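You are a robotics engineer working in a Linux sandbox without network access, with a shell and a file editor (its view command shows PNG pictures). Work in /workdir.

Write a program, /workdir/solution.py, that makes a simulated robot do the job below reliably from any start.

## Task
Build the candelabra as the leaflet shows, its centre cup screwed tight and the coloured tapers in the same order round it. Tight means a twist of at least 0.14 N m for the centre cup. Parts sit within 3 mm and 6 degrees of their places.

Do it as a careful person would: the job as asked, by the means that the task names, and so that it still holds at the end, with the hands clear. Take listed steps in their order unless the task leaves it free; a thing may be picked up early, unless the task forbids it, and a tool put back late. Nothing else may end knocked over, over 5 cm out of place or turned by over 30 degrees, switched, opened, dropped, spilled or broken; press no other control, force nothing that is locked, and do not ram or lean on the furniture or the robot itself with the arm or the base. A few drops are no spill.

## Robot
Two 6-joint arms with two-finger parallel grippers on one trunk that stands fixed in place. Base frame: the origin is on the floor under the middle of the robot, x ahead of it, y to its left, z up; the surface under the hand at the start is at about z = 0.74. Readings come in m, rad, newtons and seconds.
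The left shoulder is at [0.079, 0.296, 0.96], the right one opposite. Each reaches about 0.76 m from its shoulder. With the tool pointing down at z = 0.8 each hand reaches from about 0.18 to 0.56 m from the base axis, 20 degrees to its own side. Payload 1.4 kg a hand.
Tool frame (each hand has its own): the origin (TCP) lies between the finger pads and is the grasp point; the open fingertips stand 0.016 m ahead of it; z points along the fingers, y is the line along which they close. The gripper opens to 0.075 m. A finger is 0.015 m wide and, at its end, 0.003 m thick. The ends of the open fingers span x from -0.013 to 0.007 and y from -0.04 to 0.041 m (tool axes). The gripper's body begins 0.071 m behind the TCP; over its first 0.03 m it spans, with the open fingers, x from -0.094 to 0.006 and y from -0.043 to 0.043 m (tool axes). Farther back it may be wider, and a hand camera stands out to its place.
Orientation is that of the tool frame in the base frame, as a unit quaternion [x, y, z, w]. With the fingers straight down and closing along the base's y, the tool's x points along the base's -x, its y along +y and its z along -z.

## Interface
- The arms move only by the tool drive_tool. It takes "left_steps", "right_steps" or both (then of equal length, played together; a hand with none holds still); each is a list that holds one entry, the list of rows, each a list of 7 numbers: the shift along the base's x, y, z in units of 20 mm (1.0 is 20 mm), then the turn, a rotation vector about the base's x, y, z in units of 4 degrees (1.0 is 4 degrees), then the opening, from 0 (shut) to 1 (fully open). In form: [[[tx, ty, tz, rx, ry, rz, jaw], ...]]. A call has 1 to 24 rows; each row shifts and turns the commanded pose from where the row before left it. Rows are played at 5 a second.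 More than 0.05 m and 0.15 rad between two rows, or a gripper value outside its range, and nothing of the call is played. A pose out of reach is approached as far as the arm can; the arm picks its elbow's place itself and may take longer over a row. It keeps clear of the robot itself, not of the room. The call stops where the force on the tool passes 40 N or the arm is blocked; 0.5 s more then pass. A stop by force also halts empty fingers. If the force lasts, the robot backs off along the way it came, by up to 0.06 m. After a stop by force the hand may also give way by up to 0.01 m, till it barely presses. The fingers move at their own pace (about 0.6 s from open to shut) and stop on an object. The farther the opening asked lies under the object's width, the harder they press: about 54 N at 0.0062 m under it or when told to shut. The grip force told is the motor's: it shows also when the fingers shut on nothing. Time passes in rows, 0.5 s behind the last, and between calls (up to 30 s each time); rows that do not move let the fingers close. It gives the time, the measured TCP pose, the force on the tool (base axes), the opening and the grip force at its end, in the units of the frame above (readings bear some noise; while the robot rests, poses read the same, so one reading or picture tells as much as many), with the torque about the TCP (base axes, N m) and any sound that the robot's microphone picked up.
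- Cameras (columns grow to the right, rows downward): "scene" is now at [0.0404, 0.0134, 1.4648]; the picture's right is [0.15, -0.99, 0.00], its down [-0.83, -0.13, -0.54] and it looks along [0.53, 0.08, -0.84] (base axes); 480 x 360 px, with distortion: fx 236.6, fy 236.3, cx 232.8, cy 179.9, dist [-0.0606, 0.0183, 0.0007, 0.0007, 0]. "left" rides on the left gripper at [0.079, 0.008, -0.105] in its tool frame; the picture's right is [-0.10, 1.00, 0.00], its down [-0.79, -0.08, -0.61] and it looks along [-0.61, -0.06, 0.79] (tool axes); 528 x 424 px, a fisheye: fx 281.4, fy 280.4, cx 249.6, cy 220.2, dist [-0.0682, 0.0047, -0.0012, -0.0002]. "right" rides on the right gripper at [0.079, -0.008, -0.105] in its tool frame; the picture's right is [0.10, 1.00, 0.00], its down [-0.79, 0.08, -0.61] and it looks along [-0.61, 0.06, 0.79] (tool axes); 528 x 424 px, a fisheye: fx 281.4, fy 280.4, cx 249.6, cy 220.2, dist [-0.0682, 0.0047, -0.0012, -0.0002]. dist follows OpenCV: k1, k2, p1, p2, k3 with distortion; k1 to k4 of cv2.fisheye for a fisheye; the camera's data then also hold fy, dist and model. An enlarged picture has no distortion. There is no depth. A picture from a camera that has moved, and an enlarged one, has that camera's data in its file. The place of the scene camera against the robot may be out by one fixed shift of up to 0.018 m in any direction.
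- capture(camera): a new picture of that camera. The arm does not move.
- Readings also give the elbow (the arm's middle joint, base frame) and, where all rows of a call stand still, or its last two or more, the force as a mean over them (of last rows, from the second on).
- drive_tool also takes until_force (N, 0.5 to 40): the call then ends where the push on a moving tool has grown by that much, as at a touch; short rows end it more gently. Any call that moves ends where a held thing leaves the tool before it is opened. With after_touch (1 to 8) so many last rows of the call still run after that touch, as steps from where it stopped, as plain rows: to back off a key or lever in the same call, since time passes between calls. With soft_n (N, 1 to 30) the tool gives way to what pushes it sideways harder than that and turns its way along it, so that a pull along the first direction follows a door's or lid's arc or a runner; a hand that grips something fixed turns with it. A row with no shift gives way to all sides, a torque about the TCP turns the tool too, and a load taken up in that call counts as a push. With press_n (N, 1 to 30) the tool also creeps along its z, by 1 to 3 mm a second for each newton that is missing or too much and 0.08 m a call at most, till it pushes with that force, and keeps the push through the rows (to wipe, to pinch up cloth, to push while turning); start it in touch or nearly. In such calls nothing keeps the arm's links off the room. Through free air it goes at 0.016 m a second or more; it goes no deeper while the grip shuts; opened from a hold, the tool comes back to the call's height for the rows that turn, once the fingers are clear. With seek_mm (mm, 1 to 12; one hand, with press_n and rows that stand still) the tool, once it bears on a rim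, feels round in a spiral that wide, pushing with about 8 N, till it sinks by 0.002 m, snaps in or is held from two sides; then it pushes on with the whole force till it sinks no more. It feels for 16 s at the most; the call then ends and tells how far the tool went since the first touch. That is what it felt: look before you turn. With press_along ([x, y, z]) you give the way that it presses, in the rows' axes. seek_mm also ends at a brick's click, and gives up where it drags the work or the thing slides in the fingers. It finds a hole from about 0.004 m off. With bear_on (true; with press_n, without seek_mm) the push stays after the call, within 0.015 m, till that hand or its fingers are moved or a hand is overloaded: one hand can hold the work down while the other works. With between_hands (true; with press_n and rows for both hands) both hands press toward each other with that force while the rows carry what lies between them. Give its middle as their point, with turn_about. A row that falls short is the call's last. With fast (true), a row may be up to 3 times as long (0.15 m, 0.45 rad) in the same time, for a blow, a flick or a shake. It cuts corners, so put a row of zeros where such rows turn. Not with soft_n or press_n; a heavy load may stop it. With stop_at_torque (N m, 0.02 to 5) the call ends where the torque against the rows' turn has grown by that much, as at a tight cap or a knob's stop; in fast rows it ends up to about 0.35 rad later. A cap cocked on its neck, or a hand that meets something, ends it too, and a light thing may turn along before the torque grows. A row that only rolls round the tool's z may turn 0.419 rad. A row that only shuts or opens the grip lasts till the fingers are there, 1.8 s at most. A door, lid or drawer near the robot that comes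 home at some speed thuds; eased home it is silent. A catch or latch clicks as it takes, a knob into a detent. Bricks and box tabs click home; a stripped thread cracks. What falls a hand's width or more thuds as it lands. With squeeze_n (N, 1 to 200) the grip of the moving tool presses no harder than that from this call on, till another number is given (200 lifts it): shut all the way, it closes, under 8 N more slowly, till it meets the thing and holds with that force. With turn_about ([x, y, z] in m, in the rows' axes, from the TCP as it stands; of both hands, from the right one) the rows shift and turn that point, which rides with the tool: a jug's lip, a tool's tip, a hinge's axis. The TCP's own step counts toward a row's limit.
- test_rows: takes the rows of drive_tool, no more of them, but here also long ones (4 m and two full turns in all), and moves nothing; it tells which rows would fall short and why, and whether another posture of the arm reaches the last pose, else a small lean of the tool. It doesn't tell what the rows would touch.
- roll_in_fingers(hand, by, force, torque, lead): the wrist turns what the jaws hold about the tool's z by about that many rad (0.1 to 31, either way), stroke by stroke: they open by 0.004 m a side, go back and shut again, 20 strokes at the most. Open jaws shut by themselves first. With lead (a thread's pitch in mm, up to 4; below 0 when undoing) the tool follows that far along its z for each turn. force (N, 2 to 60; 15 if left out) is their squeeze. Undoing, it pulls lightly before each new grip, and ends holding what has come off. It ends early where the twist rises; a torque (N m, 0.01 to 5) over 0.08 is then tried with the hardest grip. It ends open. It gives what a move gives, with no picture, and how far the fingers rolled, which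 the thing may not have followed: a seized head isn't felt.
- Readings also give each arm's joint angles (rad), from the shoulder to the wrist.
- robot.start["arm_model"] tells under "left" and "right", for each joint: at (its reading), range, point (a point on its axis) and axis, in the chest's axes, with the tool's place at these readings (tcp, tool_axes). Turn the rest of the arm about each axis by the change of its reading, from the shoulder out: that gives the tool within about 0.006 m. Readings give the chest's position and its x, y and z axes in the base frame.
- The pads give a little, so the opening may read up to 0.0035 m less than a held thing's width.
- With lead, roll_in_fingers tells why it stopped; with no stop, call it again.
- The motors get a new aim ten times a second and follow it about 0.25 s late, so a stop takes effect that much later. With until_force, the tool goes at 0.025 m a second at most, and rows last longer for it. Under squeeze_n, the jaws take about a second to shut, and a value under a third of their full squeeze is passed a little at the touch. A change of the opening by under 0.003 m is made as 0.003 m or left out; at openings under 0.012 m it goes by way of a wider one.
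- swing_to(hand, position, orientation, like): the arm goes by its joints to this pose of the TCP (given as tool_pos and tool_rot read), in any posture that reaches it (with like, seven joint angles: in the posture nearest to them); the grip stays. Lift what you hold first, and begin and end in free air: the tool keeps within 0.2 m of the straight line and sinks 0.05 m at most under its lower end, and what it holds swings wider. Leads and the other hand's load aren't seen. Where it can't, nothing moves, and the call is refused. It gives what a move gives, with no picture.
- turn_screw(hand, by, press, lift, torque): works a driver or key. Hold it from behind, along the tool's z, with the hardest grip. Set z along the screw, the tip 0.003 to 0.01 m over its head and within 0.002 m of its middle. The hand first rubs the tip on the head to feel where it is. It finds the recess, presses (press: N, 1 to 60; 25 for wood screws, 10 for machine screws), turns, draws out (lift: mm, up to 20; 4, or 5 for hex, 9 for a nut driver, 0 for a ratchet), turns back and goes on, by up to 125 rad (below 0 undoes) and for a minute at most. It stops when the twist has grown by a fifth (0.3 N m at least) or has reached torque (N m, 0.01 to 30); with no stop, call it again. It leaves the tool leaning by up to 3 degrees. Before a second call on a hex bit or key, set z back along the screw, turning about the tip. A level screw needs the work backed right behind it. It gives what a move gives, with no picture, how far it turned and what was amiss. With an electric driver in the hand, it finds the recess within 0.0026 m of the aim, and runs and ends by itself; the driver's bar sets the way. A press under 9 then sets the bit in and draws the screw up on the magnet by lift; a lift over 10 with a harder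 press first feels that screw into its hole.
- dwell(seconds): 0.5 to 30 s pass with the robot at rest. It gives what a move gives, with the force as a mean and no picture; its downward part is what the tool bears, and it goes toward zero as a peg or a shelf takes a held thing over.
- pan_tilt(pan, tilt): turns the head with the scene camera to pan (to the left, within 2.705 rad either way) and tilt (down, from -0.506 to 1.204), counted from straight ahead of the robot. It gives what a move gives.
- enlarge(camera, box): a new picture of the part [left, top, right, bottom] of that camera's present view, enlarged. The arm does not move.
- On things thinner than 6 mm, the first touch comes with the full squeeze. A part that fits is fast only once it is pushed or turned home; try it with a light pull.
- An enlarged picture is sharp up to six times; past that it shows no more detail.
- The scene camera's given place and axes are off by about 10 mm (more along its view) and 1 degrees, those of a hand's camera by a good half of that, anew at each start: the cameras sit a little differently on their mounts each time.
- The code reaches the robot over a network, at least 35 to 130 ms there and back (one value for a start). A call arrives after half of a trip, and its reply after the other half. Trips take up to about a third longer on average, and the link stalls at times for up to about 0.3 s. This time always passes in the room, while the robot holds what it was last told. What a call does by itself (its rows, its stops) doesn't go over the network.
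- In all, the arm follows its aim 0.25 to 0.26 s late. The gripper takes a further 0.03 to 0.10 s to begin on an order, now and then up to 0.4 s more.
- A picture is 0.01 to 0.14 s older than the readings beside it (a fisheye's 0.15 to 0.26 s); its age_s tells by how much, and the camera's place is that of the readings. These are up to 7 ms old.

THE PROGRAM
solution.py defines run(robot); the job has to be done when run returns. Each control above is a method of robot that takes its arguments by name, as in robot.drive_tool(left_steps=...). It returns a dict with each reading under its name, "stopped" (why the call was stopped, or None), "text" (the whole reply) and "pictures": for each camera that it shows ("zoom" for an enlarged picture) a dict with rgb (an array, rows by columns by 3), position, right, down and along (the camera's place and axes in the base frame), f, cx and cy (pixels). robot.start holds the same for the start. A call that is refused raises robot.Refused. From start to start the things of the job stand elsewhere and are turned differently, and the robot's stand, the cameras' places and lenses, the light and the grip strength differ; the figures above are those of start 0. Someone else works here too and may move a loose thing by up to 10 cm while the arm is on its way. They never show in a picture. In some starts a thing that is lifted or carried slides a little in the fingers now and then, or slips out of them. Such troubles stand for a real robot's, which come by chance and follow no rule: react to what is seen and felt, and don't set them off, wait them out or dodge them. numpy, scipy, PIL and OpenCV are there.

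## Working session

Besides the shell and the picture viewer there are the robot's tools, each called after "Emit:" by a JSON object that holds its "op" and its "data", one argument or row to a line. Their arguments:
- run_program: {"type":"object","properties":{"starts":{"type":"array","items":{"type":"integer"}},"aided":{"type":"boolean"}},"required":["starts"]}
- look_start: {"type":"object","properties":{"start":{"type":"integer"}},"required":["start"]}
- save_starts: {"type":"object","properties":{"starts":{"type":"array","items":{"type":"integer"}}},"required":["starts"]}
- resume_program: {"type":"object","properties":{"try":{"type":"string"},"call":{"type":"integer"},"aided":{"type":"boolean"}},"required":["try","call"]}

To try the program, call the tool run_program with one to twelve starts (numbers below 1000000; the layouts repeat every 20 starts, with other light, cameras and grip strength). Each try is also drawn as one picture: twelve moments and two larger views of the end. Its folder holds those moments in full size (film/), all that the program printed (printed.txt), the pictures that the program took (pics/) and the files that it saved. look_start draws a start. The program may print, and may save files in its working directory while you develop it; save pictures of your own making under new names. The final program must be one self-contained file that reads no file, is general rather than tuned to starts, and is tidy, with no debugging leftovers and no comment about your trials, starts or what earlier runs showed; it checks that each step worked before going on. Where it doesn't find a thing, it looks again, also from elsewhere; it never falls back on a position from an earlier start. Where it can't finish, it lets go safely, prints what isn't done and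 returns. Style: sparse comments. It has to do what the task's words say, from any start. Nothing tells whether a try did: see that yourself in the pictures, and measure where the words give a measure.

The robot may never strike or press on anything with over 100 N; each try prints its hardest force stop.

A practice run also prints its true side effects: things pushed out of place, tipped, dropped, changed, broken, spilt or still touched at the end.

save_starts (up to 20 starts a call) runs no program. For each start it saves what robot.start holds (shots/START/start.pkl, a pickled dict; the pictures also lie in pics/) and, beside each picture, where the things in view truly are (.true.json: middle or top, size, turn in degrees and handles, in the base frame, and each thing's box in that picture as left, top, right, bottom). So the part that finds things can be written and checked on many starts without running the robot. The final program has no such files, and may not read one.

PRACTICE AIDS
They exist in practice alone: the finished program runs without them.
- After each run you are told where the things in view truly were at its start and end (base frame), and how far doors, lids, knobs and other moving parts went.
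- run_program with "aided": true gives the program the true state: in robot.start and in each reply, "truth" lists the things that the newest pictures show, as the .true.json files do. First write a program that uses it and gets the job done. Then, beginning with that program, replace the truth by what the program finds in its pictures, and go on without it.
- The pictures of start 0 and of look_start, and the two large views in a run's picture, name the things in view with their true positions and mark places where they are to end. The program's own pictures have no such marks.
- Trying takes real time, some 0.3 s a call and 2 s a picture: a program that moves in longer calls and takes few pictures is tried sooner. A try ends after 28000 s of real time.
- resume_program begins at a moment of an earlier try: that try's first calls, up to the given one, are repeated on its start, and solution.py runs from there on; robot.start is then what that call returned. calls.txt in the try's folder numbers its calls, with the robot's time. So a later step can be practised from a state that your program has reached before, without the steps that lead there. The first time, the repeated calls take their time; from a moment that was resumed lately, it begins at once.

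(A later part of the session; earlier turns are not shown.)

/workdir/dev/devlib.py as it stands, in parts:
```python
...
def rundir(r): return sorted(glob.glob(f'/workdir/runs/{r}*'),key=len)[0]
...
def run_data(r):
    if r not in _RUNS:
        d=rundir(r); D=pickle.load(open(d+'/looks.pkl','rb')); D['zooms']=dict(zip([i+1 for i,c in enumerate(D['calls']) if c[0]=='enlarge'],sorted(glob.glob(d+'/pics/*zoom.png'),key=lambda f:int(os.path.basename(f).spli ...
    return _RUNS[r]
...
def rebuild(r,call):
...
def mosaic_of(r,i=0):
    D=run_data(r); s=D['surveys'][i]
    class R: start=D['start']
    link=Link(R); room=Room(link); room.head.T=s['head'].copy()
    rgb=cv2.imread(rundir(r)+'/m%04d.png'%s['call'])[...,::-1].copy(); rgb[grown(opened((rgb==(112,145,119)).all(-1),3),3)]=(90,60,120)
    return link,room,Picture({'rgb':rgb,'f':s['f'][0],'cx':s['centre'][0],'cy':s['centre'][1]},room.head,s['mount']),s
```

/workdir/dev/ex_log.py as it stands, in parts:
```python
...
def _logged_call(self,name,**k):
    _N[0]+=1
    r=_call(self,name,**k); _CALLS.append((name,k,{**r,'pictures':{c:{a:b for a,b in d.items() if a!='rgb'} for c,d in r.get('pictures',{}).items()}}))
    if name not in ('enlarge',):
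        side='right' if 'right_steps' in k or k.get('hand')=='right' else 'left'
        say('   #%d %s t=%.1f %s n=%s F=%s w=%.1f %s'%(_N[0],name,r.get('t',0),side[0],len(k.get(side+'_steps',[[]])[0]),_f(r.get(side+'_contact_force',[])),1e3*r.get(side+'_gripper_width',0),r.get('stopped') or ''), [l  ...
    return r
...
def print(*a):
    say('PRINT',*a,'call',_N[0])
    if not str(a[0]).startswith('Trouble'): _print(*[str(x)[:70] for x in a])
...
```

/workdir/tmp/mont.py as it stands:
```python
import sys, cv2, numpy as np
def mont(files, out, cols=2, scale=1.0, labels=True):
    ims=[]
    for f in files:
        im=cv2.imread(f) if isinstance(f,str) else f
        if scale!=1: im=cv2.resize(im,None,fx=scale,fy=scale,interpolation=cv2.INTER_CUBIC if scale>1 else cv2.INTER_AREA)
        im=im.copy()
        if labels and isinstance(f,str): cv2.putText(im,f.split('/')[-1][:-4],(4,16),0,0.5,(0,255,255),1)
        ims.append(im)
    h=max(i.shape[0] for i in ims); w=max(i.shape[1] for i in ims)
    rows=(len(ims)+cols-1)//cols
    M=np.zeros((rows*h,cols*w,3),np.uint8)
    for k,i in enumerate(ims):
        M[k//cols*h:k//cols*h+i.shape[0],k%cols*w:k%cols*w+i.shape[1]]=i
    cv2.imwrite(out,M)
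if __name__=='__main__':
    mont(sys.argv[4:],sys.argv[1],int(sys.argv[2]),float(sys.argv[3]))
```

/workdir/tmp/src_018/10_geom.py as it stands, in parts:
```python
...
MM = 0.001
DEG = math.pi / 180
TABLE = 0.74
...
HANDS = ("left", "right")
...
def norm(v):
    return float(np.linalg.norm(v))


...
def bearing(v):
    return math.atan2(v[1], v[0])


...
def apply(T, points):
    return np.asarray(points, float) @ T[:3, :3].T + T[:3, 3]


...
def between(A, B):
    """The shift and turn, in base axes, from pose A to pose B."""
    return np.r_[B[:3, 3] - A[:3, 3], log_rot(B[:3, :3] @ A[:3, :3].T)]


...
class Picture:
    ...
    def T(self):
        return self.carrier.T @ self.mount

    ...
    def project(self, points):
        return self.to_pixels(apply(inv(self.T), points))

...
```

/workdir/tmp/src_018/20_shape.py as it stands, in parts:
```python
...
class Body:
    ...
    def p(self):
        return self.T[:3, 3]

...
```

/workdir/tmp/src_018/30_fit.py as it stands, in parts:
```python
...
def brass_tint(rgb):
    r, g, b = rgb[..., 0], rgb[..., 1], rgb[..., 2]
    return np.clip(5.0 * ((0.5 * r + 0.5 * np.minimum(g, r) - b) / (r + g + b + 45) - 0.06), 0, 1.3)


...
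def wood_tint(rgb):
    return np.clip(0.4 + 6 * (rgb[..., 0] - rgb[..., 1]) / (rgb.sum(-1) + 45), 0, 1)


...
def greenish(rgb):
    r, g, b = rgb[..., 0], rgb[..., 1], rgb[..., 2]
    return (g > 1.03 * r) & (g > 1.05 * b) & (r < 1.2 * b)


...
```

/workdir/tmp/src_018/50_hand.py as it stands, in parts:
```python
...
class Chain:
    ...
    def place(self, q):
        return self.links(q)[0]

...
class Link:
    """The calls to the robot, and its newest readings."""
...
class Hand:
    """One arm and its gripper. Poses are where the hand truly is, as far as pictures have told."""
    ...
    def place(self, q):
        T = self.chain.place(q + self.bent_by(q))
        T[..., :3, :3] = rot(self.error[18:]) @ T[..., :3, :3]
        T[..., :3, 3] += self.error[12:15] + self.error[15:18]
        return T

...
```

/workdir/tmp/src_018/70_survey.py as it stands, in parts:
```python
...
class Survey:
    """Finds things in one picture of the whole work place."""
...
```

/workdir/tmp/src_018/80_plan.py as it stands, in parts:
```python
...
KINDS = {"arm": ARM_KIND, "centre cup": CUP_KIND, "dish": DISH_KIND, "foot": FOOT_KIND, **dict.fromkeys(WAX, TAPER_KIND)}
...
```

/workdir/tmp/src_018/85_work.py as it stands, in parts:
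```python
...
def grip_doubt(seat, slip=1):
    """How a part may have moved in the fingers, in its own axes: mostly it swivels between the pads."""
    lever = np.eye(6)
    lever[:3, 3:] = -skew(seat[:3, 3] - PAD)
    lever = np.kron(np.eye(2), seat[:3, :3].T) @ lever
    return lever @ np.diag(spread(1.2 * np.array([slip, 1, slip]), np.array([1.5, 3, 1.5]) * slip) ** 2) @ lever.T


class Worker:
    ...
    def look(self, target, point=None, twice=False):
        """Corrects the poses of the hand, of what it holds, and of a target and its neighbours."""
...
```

View /workdir/tmp/a.png

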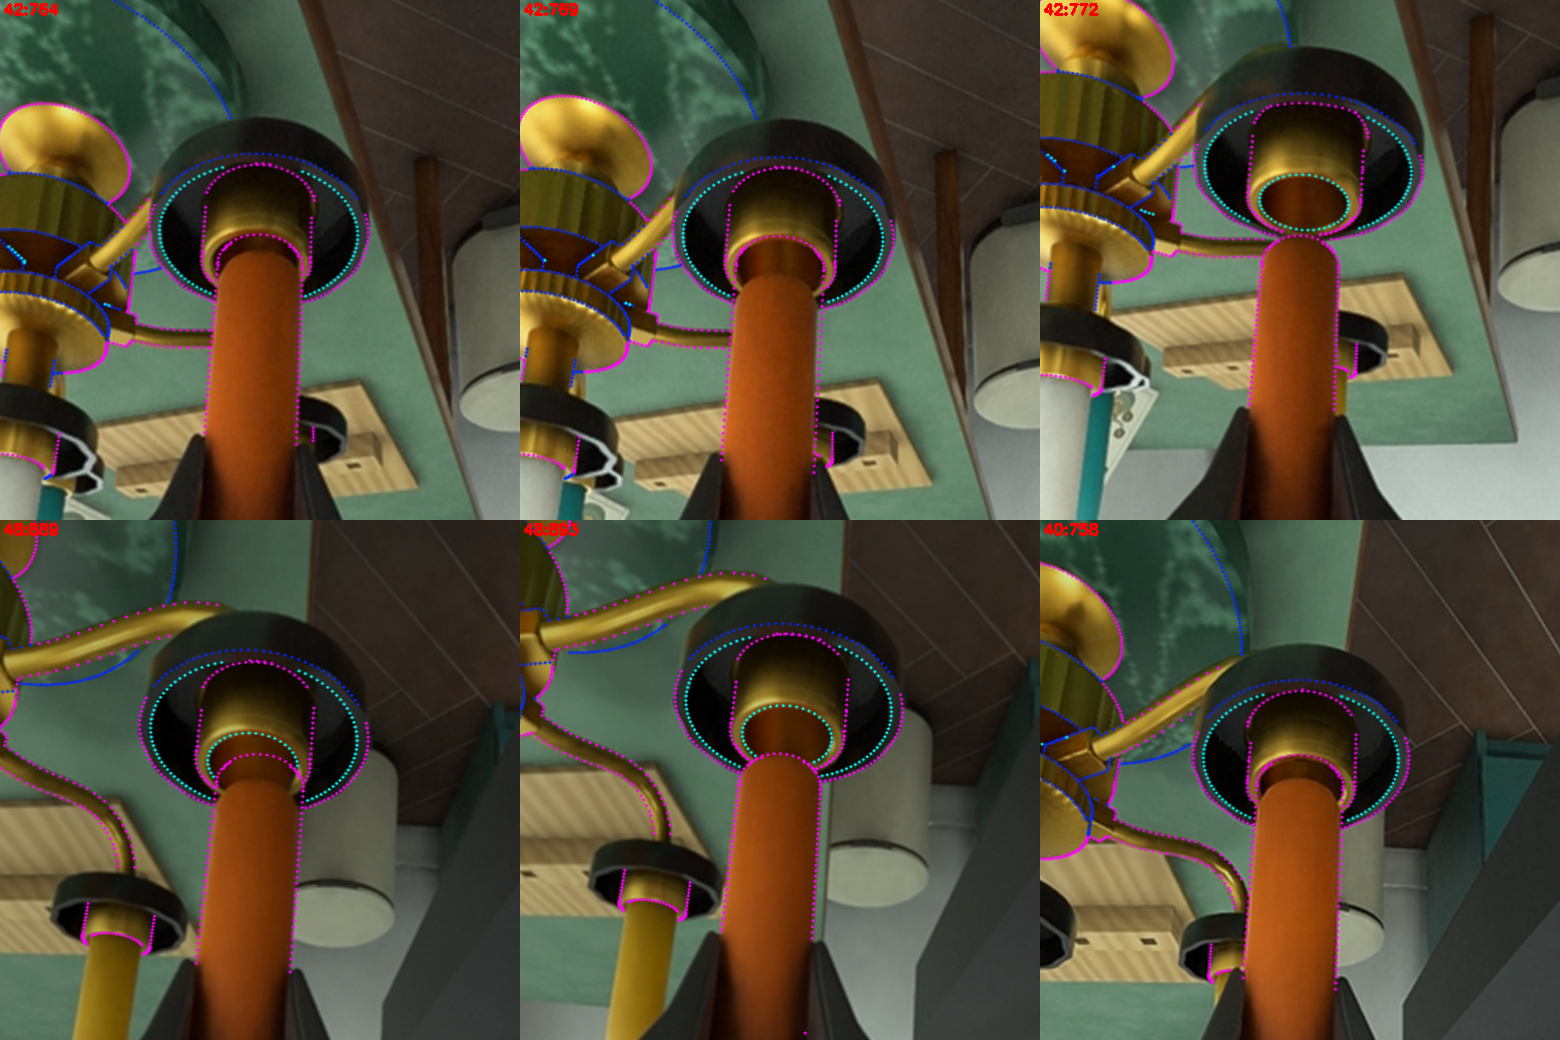

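```bash
cd /workdir; grep -n "matt" src/*.py | cut -c1-170; cat > dev/tiptest.py <<'E'
exec(open('/workdir/dev/devlib.py').read())
from multiprocessing import Pool
# replays the free looks just over a cup with the seat measured at hover; reports how far the tip jumps
def cases(names):
    out=[]
    for d in sorted(glob.glob('/workdir/runs/018*/log.txt')):
        r=d.split('/')[-2]; cur=None; last=None
        for l in open(d):
            if l.startswith('>> mount'): cur=[] if l.split()[2] in names else None; nm=l.split()[2]
            elif l.startswith('LOOK'): last=int(l.split()[1][1:])
            elif l.startswith('   lower to') and cur is not None:
                if float(l.split()[2][:-1])>KINDS[nm if nm!='centre' else 'centre cup'].entry/MM+3: cur.append(last); out.append((r,cur[0],last,nm))
                else: cur=None
    return out
def one(a):
    r,first,call,nm=a; seat=rebuild(r,first)[0].hand.held.seat
    w,t,rec=rebuild(r,call); p=w.hand.held; p.seat=seat.copy(); p.T=w.hand.T@seat; p.doubt=grip_doubt(seat,float(os.environ.get('SLIP',1)))
    try: w.look(t,*rec['args'][0],**rec['args'][1])
    except Failed: return 99
    tip=w.grip.tip; return norm(apply(p.seat,tip)-apply(seat,tip))/MM
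if __name__=='__main__':
    C=cases(sys.argv[1:])
    with Pool(2) as p: E=np.array(p.map(one,C,1))
    for n in sys.argv[1:]:
        e=E[[c[3]==n for c in C]]; print(n,len(e),'median %.1f 90%% %.1f'%(np.median(e),np.percentile(e,90)),[(c[0][-2:],c[2],round(x,1)) for c,x in zip(C,E.tolist()) if c[3]==n and x>2.5][:12])
E
time python3 dev/tiptest.py orange yellow white; SLIP=0.3 python3 dev/tiptest.py orange
```

```text
src/20_shape.py:9:    def __init__(self, tint=None, spacing=1.5 * MM, matt=False):
src/20_shape.py:10:        self.tint, self.spacing, self.matt = tint, spacing, matt
src/30_fit.py:145:        even, least = (0.65, 0.45) if self.body.shape.matt else (0.35, 0.06)
src/30_fit.py:168:        for tint, sign in cues + [(darkness, 0.7 * self.side), (darkness, -0.7 * self.side)] * self.body.shape.matt:
src/40_parts.py:70:    shape = Shape(wax_tint(colour), matt=True)
orange 47 median 0.3 90% 7.9 [('40', 758, 9.6), ('42', 764, 6.5), ('42', 794, 5.1), ('42', 822, 9.5), ('42', 843, 6.5), ('44', 809, 7.2), ('45', 730, 7.2), ('46', 1042, 9.3), ('48', 885, 8.0), ('48', 914, 7.8), ('48', 933, 7.8), ('49', 836, 8.8)]
yellow 21 median 0.3 90% 0.8 []
white 19 median 0.8 90% 2.6 [('46', 878, 2.8), ('46', 882, 2.8), ('49', 704, 2.6), ('49', 709, 2.5)]
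orange 47 median 0.2 90% 0.3 []
real	0m54.593s
user	1m46.657s
sys	0m0.608s
```

```bash
cd /workdir; python3 - <<'E'
import cv2,numpy as np
L=[(43,483),(47,529),(48,558),(44,517),(46,769),(46,908),(48,784),(42,18),(42,29)]
ims=[]
for s,c in L:
    im=cv2.imread(f'runs/018_start{s}/o{c:04d}.jpg'); im=im[:, :528]; im=cv2.resize(im,(480,480)); cv2.putText(im,str(s),(4,40),0,.7,(0,0,255),2); ims.append(im)
cv2.imwrite('tmp/a.png',np.vstack([np.hstack(ims[i:i+3]) for i in (0,3,6)]))
E
for p in 43:483 47:529 48:558 44:517 46:769 46:908 48:784; do grep -B3 "LOOK #${p#*:} " runs/018_start${p%:*}/log.txt | grep -E "LOOK|>>" | cut -c1-150; done
```

```text
LOOK #483 LOST dish moved [0.0 0.0 0.0] [0.0 0.0 0.0] di0.26/237 bo0.71/56 di0.63/88 ar0.00/0 di0.51/24 1.1s
>> take dish  call 527
LOOK #529 LOST dish moved [0.0 0.0 0.0] [0.0 0.0 0.0] di0.36/169 bo0.60/191 ye0.84/114 or0.84/70 bl0.84/57 1.5s
LOOK #556 ok dish moved [-1.0 -2.1 0.1] [0.2 0.2 0.4] di0.75/272 bo0.62/309 di0.74/231 te0.82/50 ar0.00/0 0.5s
LOOK #558 LOST dish moved [0.0 0.0 0.0] [0.0 0.0 0.0] di0.02/258 bo0.68/253 di0.74/68 te0.81/53 ar0.00/0 1.3s
>> mount dish call 515
LOOK #517 LOST arm moved [0.0 0.0 0.0] [0.0 0.0 0.0] held [0.0 0.0 0.0] [0.0 0.0 0.0] ar0.68/130 di0.39/291 ar0.66/20 ar0.54/28 fo0.56/242 1.5s
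LOOK #766 ok arm moved [-0.1 0.4 -0.6] [-1.6 -0.4 0.7] held [-0.2 -0.1 0.3] [0.2 -0.0 -0.1] ar0.45/148 di0.49/242 bo0.65/105 ar0.67/60 ar0.62/31 1.7s
LOOK #769 LOST arm moved [0.0 0.0 0.0] [0.0 0.0 0.0] held [0.0 0.0 0.0] [0.0 0.0 0.0] ar0.40/181 di0.52/200 ar0.41/5 bo0.76/29 ar0.00/0 1.7s
LOOK #906 ok yellow moved [4.1 -2.6 0.1] [1.8 -4.8 -1.2] ye0.82/98 bo0.79/97 or0.79/150 bl0.84/145 pi0.00/0 0.6s
LOOK #908 LOST yellow moved [0.0 0.0 0.0] [0.0 0.0 0.0] ye0.66/26 bo0.78/115 or0.80/152 bl0.83/147 pi0.00/0 1.3s
LOOK #782 ok yellow moved [2.7 -2.4 1.3] [0.3 -1.4 -0.3] ye0.76/53 bo0.78/110 or0.81/151 bl0.84/145 pi0.00/0 0.5s
LOOK #784 LOST yellow moved [0.0 0.0 0.0] [0.0 0.0 0.0] ye0.00/0 bo0.76/127 or0.81/151 bl0.83/146 pi0.00/0 0.9s
```

View /workdir/tmp/a.png

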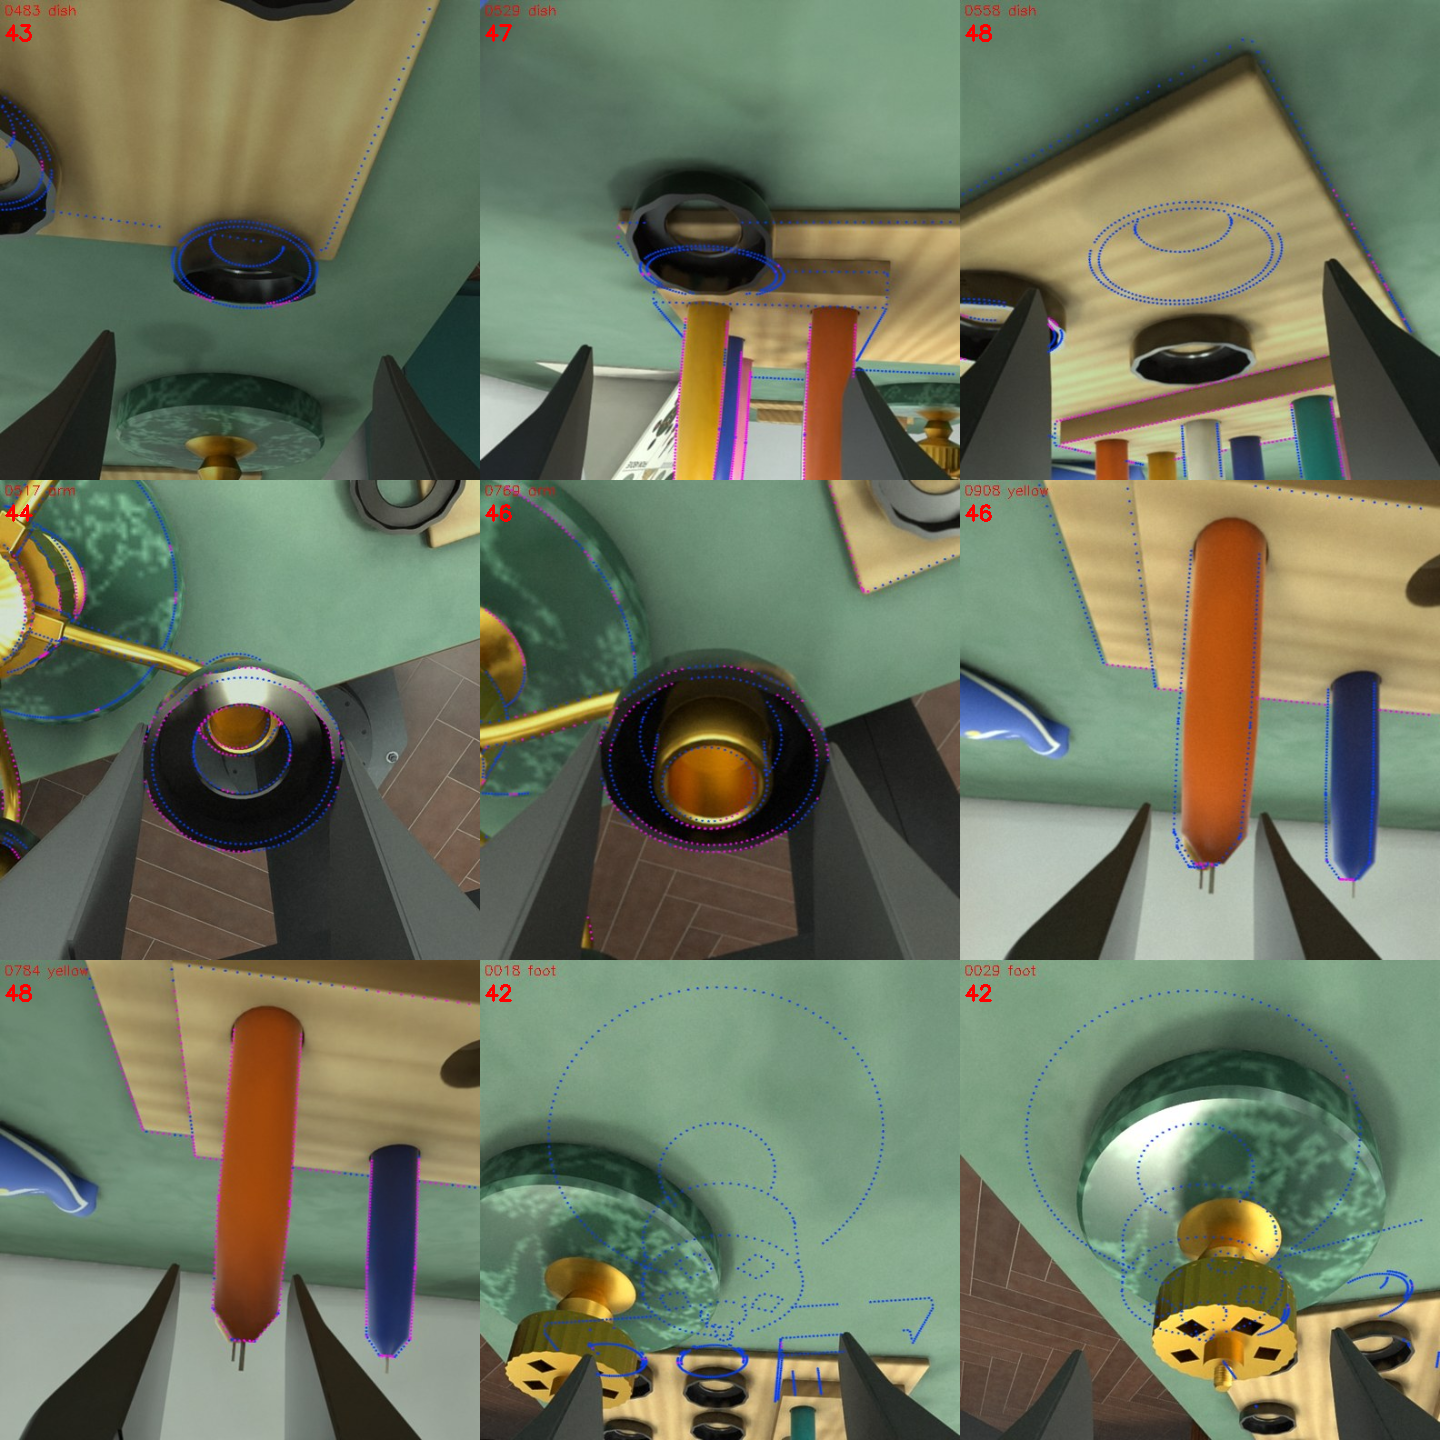

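```bash
cd /workdir; grep -B9 -A3 "PRINT Trouble: the left arm was stopped" runs/018_start44/log.txt | cut -c1-170;  grep -B9 -A2 "PRINT Trouble: the right arm was stopped" runs/018_start48/log.txt | cut -c1-170; grep -B7 -A1 "PRINT Trouble: the left arm was stopped" runs/018_start48/log.txt | cut -c1-190; grep -B3 -A5 "CROOKED" runs/018_start48/log.txt | grep -v "^   #" | cut -c1-150; python3 dev/sm.py 018_start48 | sed -n '2,5p;15,18p' | cut -c1-150
```

```text
   route 2 nodes
   #94 drive_tool t=135.2 l n=15 F=[1.6 0.2 1.3] w=46.0  
LOOK #95 ok arm moved [0.7 0.8 0.7] [-1.2 0.8 -0.6] ar0.62/280 bo0.64/225 ce0.74/211 ar0.81/106 ar0.79/105 0.4s
   #96 drive_tool t=137.2 l n=5 F=[0.3 0.0 0.7] w=46.0  
LOOK #97 ok arm moved [-0.1 -3.0 1.8] [1.0 0.9 0.2] ar0.68/293 bo0.63/298 ce0.75/273 ar0.82/134 ar0.79/58 0.5s
   #98 drive_tool t=139.3 l n=5 F=[-1.2 -0.6 -0.3] w=46.0  
   #99 drive_tool t=140.3 l n=2 F=[-1.2 -0.7 -0.2] w=46.0  
   #100 drive_tool t=141.7 l n=1 F=[-1.8 -0.2 0.1] w=27.1  
   #101 drive_tool t=143.3 l n=6 F=[-0.6 -0.6 -1.7] w=0.0 stopped in row 6 (left hand): the held thing left the tool; the commanded pose is now the measured one 
PRINT Trouble: the left arm was stopped: stopped in row 6 (left hand): the held thing left the tool; the commanded pose is now the measured one. call 101
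   #102 drive_tool t=144.1 l n=1 F=[-0.2 0.1 0.0] w=0.0  
   #103 drive_tool t=145.3 l n=1 F=[-0.1 0.2 -0.2] w=46.3  
   route 1 nodes
LOOK #607 ok dish moved [-1.6 -0.3 0.2] [0.2 0.0 0.1] di0.66/285 bo0.61/101 di0.45/35 wh0.00/0 or0.00/0 0.2s
   #608 drive_tool t=873.5 r n=4 F=[0.9 0.1 1.1] w=72.9  
   #609 drive_tool t=874.5 r n=2 F=[-1.4 0.1 1.2] w=72.9  
   #610 drive_tool t=876.2 r n=1 F=[-1.8 -0.7 1.1] w=54.8  
   #611 drive_tool t=878.0 r n=6 F=[0.1 0.0 -1.7] w=54.8  
LOOK #612 ok dish moved [0.1 0.1 0.5] [0.2 -0.1 0.1] held [0.1 0.1 0.5] [0.2 -0.1 0.1] di0.67/268 bo0.66/179 di0.70/143 wh0.00/0 or0.81/57 0.7s
>> mount dish call 612
   route 2 nodes
   #613 drive_tool t=883.1 r n=17 F=[-0.6 -0.7 0.1] w=18.9 stopped in row 10 (right hand): the held thing left the tool; the commanded pose is now the measured one 
PRINT Trouble: the right arm was stopped: stopped in row 10 (right hand): the held thing left the tool; the commanded pose is now the measured one. call 613
   #614 drive_tool t=883.8 r n=1 F=[-0.8 -0.9 -0.1] w=0.0  
   #615 drive_tool t=885.0 r n=1 F=[-0.4 -0.5 0.4] w=73.3  
   next_move left arm at [0.253 0.359 0.748] tilt 90 lean 50 -> [0.337 0.065 0.827]
>> take arm  call 29
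   route 1 nodes
   #30 drive_tool t=52.4 l n=24 F=[0.3 -0.1 0.4] w=45.9  
   #31 drive_tool t=55.3 l n=14 F=[0.8 0.4 0.2] w=45.9  ["left hand out of reach, approached as far as the arm can: row 12 (row 12: the arm would meet the robot's body; short by 0.009 m and 
>> ease_off call 31
   #32 swing_to t=56.1 l n=0 F=[-0.1 0.1 -1.4] w=45.9  
PRINT Trouble: the left arm was stopped: out of reach. call 32
   route 1 nodes
   above True [-0.0 -0.0 -0.0] ar0.75/317
LOOK #137 ok arm moved [-2.3 0.5 -2.8] [-0.4 0.6 2.2] ar0.72/621 fo0.72/695 ar0.58/112 bo0.78/232 bo0.00/0 1.3s
   mount RESULT arm CROOKED 
   next_move left arm at [0.337 0.066 0.831] tilt 2 lean 20 -> [0.337 0.066 0.828]
>> take arm  call 138
   route 2 nodes
LOOK #140 ok arm moved [0.2 -2.8 1.2] [0.6 -0.7 -0.3] ar0.74/291 fo0.74/296 ar0.73/133 bo0.75/318 di0.62/108 0.6s
--
   above True [0.0 0.0 0.0] wh0.76/51
LOOK #721 ok white moved [-3.9 -0.9 3.2] [-1.1 -3.2 -1.1] wh0.68/195 di0.69/371 ce0.65/375 ar0.59/119 ar0.75/182 1.3s
   mount RESULT white CROOKED 
   next_move right white at [0.357 0.068 0.878] tilt 1 lean 30 -> [0.357 0.067 0.882]
>> take white  call 722
   route 1 nodes
LOOK #724 ok white moved [-0.4 -1.0 -1.6] [0.4 -1.6 -0.3] wh0.75/144 di0.66/208 ce0.62/202 ar0.75/67 ar0.69/113 0.5s
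 L arm t90 l50 [left arm was stopped: out of reach.#32] S19/0 
 L arm t2 l30 m#50 (20 25 24 15 r-0) ok 
 L arm t90 l50 m#90 (26 25 21 c21 22 28 23 17 r0) CROOKED 
 L arm t2 l20 m#146 (24 16 r-0) ok 
 R dish t0 l15 m#612 [right arm was stopped: stopped in row 10#613] S19/10 
 R dish t0 l30 m#632 (25 23 21 14 -0) ok 
 R dish t1 l15 m#668 (19 22 25 15 1) ok 
 R white t0 l30 m#703 (20 14 -2) CROOKED 
```

```bash
cd /workdir; cat > tmp/t1.py <<'E'
exec(open('/workdir/dev/state.py').read())
def att(T): return 'p %s yaw %4.0f roll %4.0f pitch %3.0f'%(T[:3,3].round(3),bearing(T[:3,0])/DEG,math.atan2(T[2,1],T[2,2])/DEG,math.asin(T[2,0])/DEG)
for r in ('018_start46','018_start41','018_start45','018_start44'):
    D=run_data(r); import re
    calls=[int(l.split()[-1]) for l in open(rundir(r)+'/log.txt') if l.startswith('>> lay_down')]
    for c in calls[:8]:
        s=[s for s in D['surveys'] if s['call']>c and 'found' in s]
        if not s: continue
        s=s[0]; a=[T for n,T,on in s['parts'] if n=='arm' and on is None]; b=[T for n,T,on in s['found'] if n=='arm' and on is None]
        if a and b: print(r[-2:],c,'laid',att(a[0]),'| found',att(b[0]))
E
python3 tmp/t1.py; grep "next_move.*arm" runs/018_start4[456]/log.txt | cut -d: -f2 | cut -c1-110 | tail -14
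```

```text
46 194 laid p [0.357 0.46  0.769] yaw   10 roll    0 pitch  10 | found p [0.357 0.522 0.755] yaw  -21 roll  -88 pitch   6
46 217 laid p [0.322 0.655 0.764] yaw  -62 roll  -29 pitch   6 | found p [0.34  0.67  0.746] yaw  -64 roll  -88 pitch   8
46 237 laid p [0.346 0.503 0.768] yaw  -59 roll  -29 pitch   6 | found p [0.355 0.517 0.754] yaw  -62 roll  -86 pitch   9
46 263 laid p [0.35  0.7   0.763] yaw  -48 roll  -29 pitch   7 | found p [0.373 0.727 0.75 ] yaw   13 roll   91 pitch   6
46 289 laid p [0.346 0.492 0.767] yaw  -16 roll   31 pitch   7 | found p [0.333 0.471 0.76 ] yaw   -1 roll   92 pitch   4
46 313 laid p [0.37  0.585 0.761] yaw   67 roll   30 pitch   7 | found p [0.388 0.562 0.746] yaw   72 roll   90 pitch   8
46 338 laid p [0.308 0.564 0.761] yaw   47 roll   30 pitch   7 | found p [0.318 0.551 0.756] yaw   45 roll   60 pitch  -7
46 358 laid p [0.372 0.464 0.769] yaw   13 roll    0 pitch   9 | found p [0.373 0.434 0.755] yaw   27 roll   92 pitch   8
41 333 laid p [0.367 0.588 0.756] yaw   63 roll   60 pitch   2 | found p [0.373 0.584 0.747] yaw   66 roll   90 pitch   8
41 355 laid p [0.408 0.514 0.754] yaw   57 roll   60 pitch   2 | found p [0.4   0.517 0.755] yaw   62 roll   61 pitch  -7
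41 375 laid p [0.465 0.467 0.762] yaw   39 roll   -0 pitch   9 | found p [0.507 0.425 0.748] yaw   74 roll   90 pitch   7
41 402 laid p [0.421 0.479 0.754] yaw   70 roll   59 pitch   3 | found p [0.411 0.481 0.756] yaw   79 roll   60 pitch  -7
41 425 laid p [0.416 0.508 0.76 ] yaw   62 roll   30 pitch   6 | found p [0.418 0.501 0.756] yaw   60 roll   61 pitch  -7
41 449 laid p [0.39  0.422 0.762] yaw   24 roll   -0 pitch   9 | found p [0.37  0.478 0.748] yaw   -9 roll  -88 pitch   6
41 489 laid p [0.441 0.439 0.76 ] yaw  -10 roll  -30 pitch   6 | found p [0.447 0.448 0.756] yaw   -9 roll  -60 pitch  -8
41 511 laid p [0.45  0.392 0.763] yaw    9 roll    0 pitch   9 | found p [0.448 0.448 0.759] yaw  -29 roll  -60 pitch -10
45 166 laid p [0.417 0.72  0.756] yaw -111 roll   60 pitch   1 | found p [0.422 0.715 0.755] yaw -108 roll   59 pitch  -7
44 209 laid p [0.389 0.602 0.76 ] yaw  -24 roll   31 pitch   7 | found p [0.367 0.569 0.757] yaw   -2 roll   61 pitch  -7
   next_move left arm at [0.453 0.349 0.770] tilt 3 lean 20 -> [0.402 0.111 0.827]
   next_move left arm at [0.452 0.350 0.770] tilt 2 lean 20 -> [0.401 0.116 0.827]
   next_move left arm at [0.609 0.350 0.770] tilt 3 lean 40 -> [0.407 0.126 0.828]
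   next_move left arm at [0.367 0.569 0.757] tilt 61 lean 20 -> [0.389 0.115 0.827]
   next_move left arm at [0.554 0.444 0.770] tilt 3 lean 40 -> [0.370 0.161 0.827]
   next_move left arm at [0.450 0.444 0.770] tilt 3 lean 10 -> [0.353 0.147 0.827]
   next_move left arm at [0.346 0.447 0.770] tilt 3 lean 20 -> [0.353 0.185 0.828]
   next_move left arm at [0.502 0.445 0.770] tilt 3 lean 20 -> [0.331 0.178 0.828]
   next_move left arm at [0.422 0.715 0.755] tilt 59 lean 10 -> [0.330 0.155 0.827]
   next_move left arm at [0.370 0.389 0.770] tilt 3 lean 30 -> [0.384 0.104 0.828]
   next_move left arm at [0.421 0.401 0.770] tilt 3 lean 20 -> [0.383 0.126 0.828]
   next_move left arm at [0.522 0.425 0.770] tilt 3 lean 10 -> [0.364 0.093 0.827]
   next_move left arm at [0.471 0.413 0.770] tilt 2 lean 20 -> [0.361 0.133 0.828]
   next_move left arm at [0.478 0.645 0.754] tilt 60 lean 10 -> [0.348 0.114 0.827]
```

```bash
cd /workdir; cat > tmp/t1.py <<'E'
exec(open('/workdir/dev/state.py').read())
def att(T): return (round(abs(math.atan2(T[2,1],T[2,2]))/DEG),round(math.asin(T[2,0])/DEG))
A=[]
for d in sorted(glob.glob('/workdir/runs/01[68]*/looks.pkl')):
    r=d.split('/')[-2]; D=run_data(r); s=[s for s in D['surveys'] if 'found' in s]
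    if s: A+=[att(T) for n,T,on in s[0]['found'] if n=='arm' and on is None]
print(sorted(A))
for r,n in (('018_start51',6),('018_start44',9),('018_start47',3),('018_start49',4)):
    D=run_data(r)
    class R: start=D['start']
    H={s:Hand(Link(R),s) for s in HANDS}
    for s in [s for s in D['sends'] if s['held']=='foot' and len(s['aims'])>1][:n]:
        c=H[s['side']].chain; P0,P1,PA=c.place(s['q0']),c.place(s['q1']),c.place(s['aims'][-1]); k=np.repeat([MM,DEG],3)
        print(r[-2:],s['call'],'moved',(between(P0,P1)/k).round(),'short',(between(P1,PA)/k).round(),D['calls'][s['call']-1][2][s['side']+'_contact_force'])
E
python3 tmp/t1.py
```

```text
[(1, -11), (1, -10), (2, -13), (2, -11), (2, -10), (2, -10), (42, -7), (44, -8), (45, -9), (53, -9), (62, -2), (65, 0), (66, 0), (73, -5), (90, 7), (90, 7), (90, 13), (92, 9)]
51 22 moved [-90.   1.   9.  -1.  -6.   1.] short [-32.   3. -11.   2.   6.  -2.] [7.2, 0.0, 1.7]
51 23 moved [-1.  0. -1.  0.  0. -0.] short [-36.   4. -18.   2.   7.  -2.] [7.5, 0.7, 2.9]
51 34 moved [-13.   3.   9.  -1.  -6.   2.] short [-31.  -1.  -8.   1.   5.  -1.] [7.1, 0.4, 3.6]
51 35 moved [-0.  0. -1.  0.  0. -0.] short [-36.  -0. -14.   1.   7.  -1.] [6.4, 1.4, 3.4]
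51 48 moved [-13.   1.   9.  -1.  -6.   2.] short [-30.  -1.  -7.   1.   5.  -2.] [7.1, 0.4, 1.9]
51 49 moved [-1.  0. -1.  0. -0. -0.] short [-34.  -1. -13.   1.   7.  -2.] [7.3, 1.0, 3.1]
44 22 moved [-101.   49.   -1.   -2.   -3.  -25.] short [-12.   7.   3.   1.   2.  -0.] [4.6, -3.5, -4.1]
44 23 moved [-1. -1. -0.  0.  0. -0.] short [-8.  6.  7.  2.  2. -0.] [3.7, -1.8, -7.5]
44 148 moved [   1.   11.    2.   -2.    2. -105.] short [-4. -2. -2. -0. -0. -3.] [-1.8, 0.2, 0.3]
44 150 moved [-0. -0.  0. -0. -0. -0.] short [-8. -5.  3. -1. -0. -3.] [1.3, 0.6, 0.1]
47 23 moved [-168.  -53.    1.   -0.   -1.  -12.] short [-8. -4.  6.  0. -0. -2.] [5.6, 0.9, -4.3]
49 24 moved [-87. -28.   6.   1.  -4.  14.] short [-23.  -7.  -7.  -1.   4.  -2.] [6.5, 2.2, 2.1]
49 25 moved [-1.  0. -1.  0.  0.  0.] short [-28.  -6. -12.  -1.   6.  -2.] [5.9, 4.4, 4.0]
49 36 moved [-8. -1.  5.  1. -4.  2.] short [-21.  -9.  -4.  -1.   3.  -2.] [7.2, 3.5, 2.8]
49 37 moved [-0.  0. -0.  0.  0.  0.] short [-27.  -9. -10.  -1.   5.  -2.] [6.9, 4.0, 5.8]
```

```bash
cd /workdir; cat > tmp/t1.py <<'E'
exec(open('/workdir/dev/state.py').read())
for d in sorted(glob.glob('/workdir/runs/01[468]*/looks.pkl')):
    r=d.split('/')[-2]; D=run_data(r)
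    if not D['surveys']: continue
    link,room,pic,s=mosaic_of(r,0); sv=Survey(room,pic); rgb=sv.rgb
    # true paper: brightest big patch at the top middle
    up=np.zeros_like(sv.table); px=pic.project(np.array([(0.6,0.6,TABLE),(0.6,-0.1,TABLE)])).astype(int); up[:max(px[:,1].max()-20,30),max(px[0,0],0):px[1,0]]=True
    m=rgb.min(-1); top=rgb[up&(m>=np.percentile(m[up],93))]; tab=np.median(rgb[sv.table&greenish(rgb)],0); p=np.median(top,0)
    wood=rgb[sv.table&(wood_tint(rgb)>.5)&(brass_tint(rgb)<.62)&(brass_tint(rgb)>.03)]
    print(r[2]+r[-2:].replace('t',' '),p.round().astype(int),'g/r %.2f'%(p[1]/p[0]),tab.round().astype(int),np.median(wood,0).round().astype(int),'tabmin99',np.percentile(m[sv.table&greenish(rgb)&(rgb[...,1]>1.2*rgb[...,0])],99).round())
E
python3 tmp/t1.py
```

```text
420 [242 249 237] g/r 1.03 [150 190 158] [221 193 132] tabmin99 174.0
421 [237 248 230] g/r 1.05 [136 174 144] [207 182 123] tabmin99 161.0
423 [226 244 234] g/r 1.08 [141 180 149] [203 181 124] tabmin99 168.0
4 6 [236 248 228] g/r 1.05 [140 180 150] [214 190 132] tabmin99 161.0
620 [242 249 237] g/r 1.03 [150 190 158] [221 193 132] tabmin99 174.0
621 [239 248 230] g/r 1.04 [137 174 145] [208 182 124] tabmin99 163.0
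622 [244 253 235] g/r 1.04 [145 186 154] [217 191 130] tabmin99 180.0
623 [226 244 234] g/r 1.08 [142 181 150] [203 181 124] tabmin99 169.0
629 [254 255 240] g/r 1.00 [146 186 155] [229 200 138] tabmin99 173.0
633 [255 255 255] g/r 1.00 [147 187 157] [236 205 139] tabmin99 178.0
634 [236 245 221] g/r 1.04 [136 174 145] [214 189 129] tabmin99 165.0
636 [249 255 251] g/r 1.02 [151 191 160] [223 197 135] tabmin99 191.0
840 [243 252 232] g/r 1.04 [127 162 134] [208 181 124] tabmin99 148.0
841 [211 238 215] g/r 1.13 [128 160 133] [185 164 111] tabmin99 145.0
842 [248 254 226] g/r 1.03 [134 173 143] [207 180 122] tabmin99 154.0
843 [226 238 219] g/r 1.05 [122 156 129] [192 168 114] tabmin99 144.0
844 [240 255 228] g/r 1.06 [135 179 153] [208 189 132] tabmin99 156.0
845 [255 255 255] g/r 1.00 [135 175 144] [214 186 124] tabmin99 156.0
846 [214 221 197] g/r 1.03 [112 146 120] [180 157 106] tabmin99 132.0
847 [255 255 254] g/r 1.00 [124 162 132] [209 182 121] tabmin99 149.0
848 [217 224 201] g/r 1.03 [115 148 122] [180 158 106] tabmin99 136.0
849 [251 255 241] g/r 1.01 [131 168 140] [202 175 119] tabmin99 150.0
850 [255 255 253] g/r 1.00 [129 167 137] [213 183 123] tabmin99 154.0
851 [241 250 229] g/r 1.04 [124 161 132] [196 172 115] tabmin99 141.0
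```

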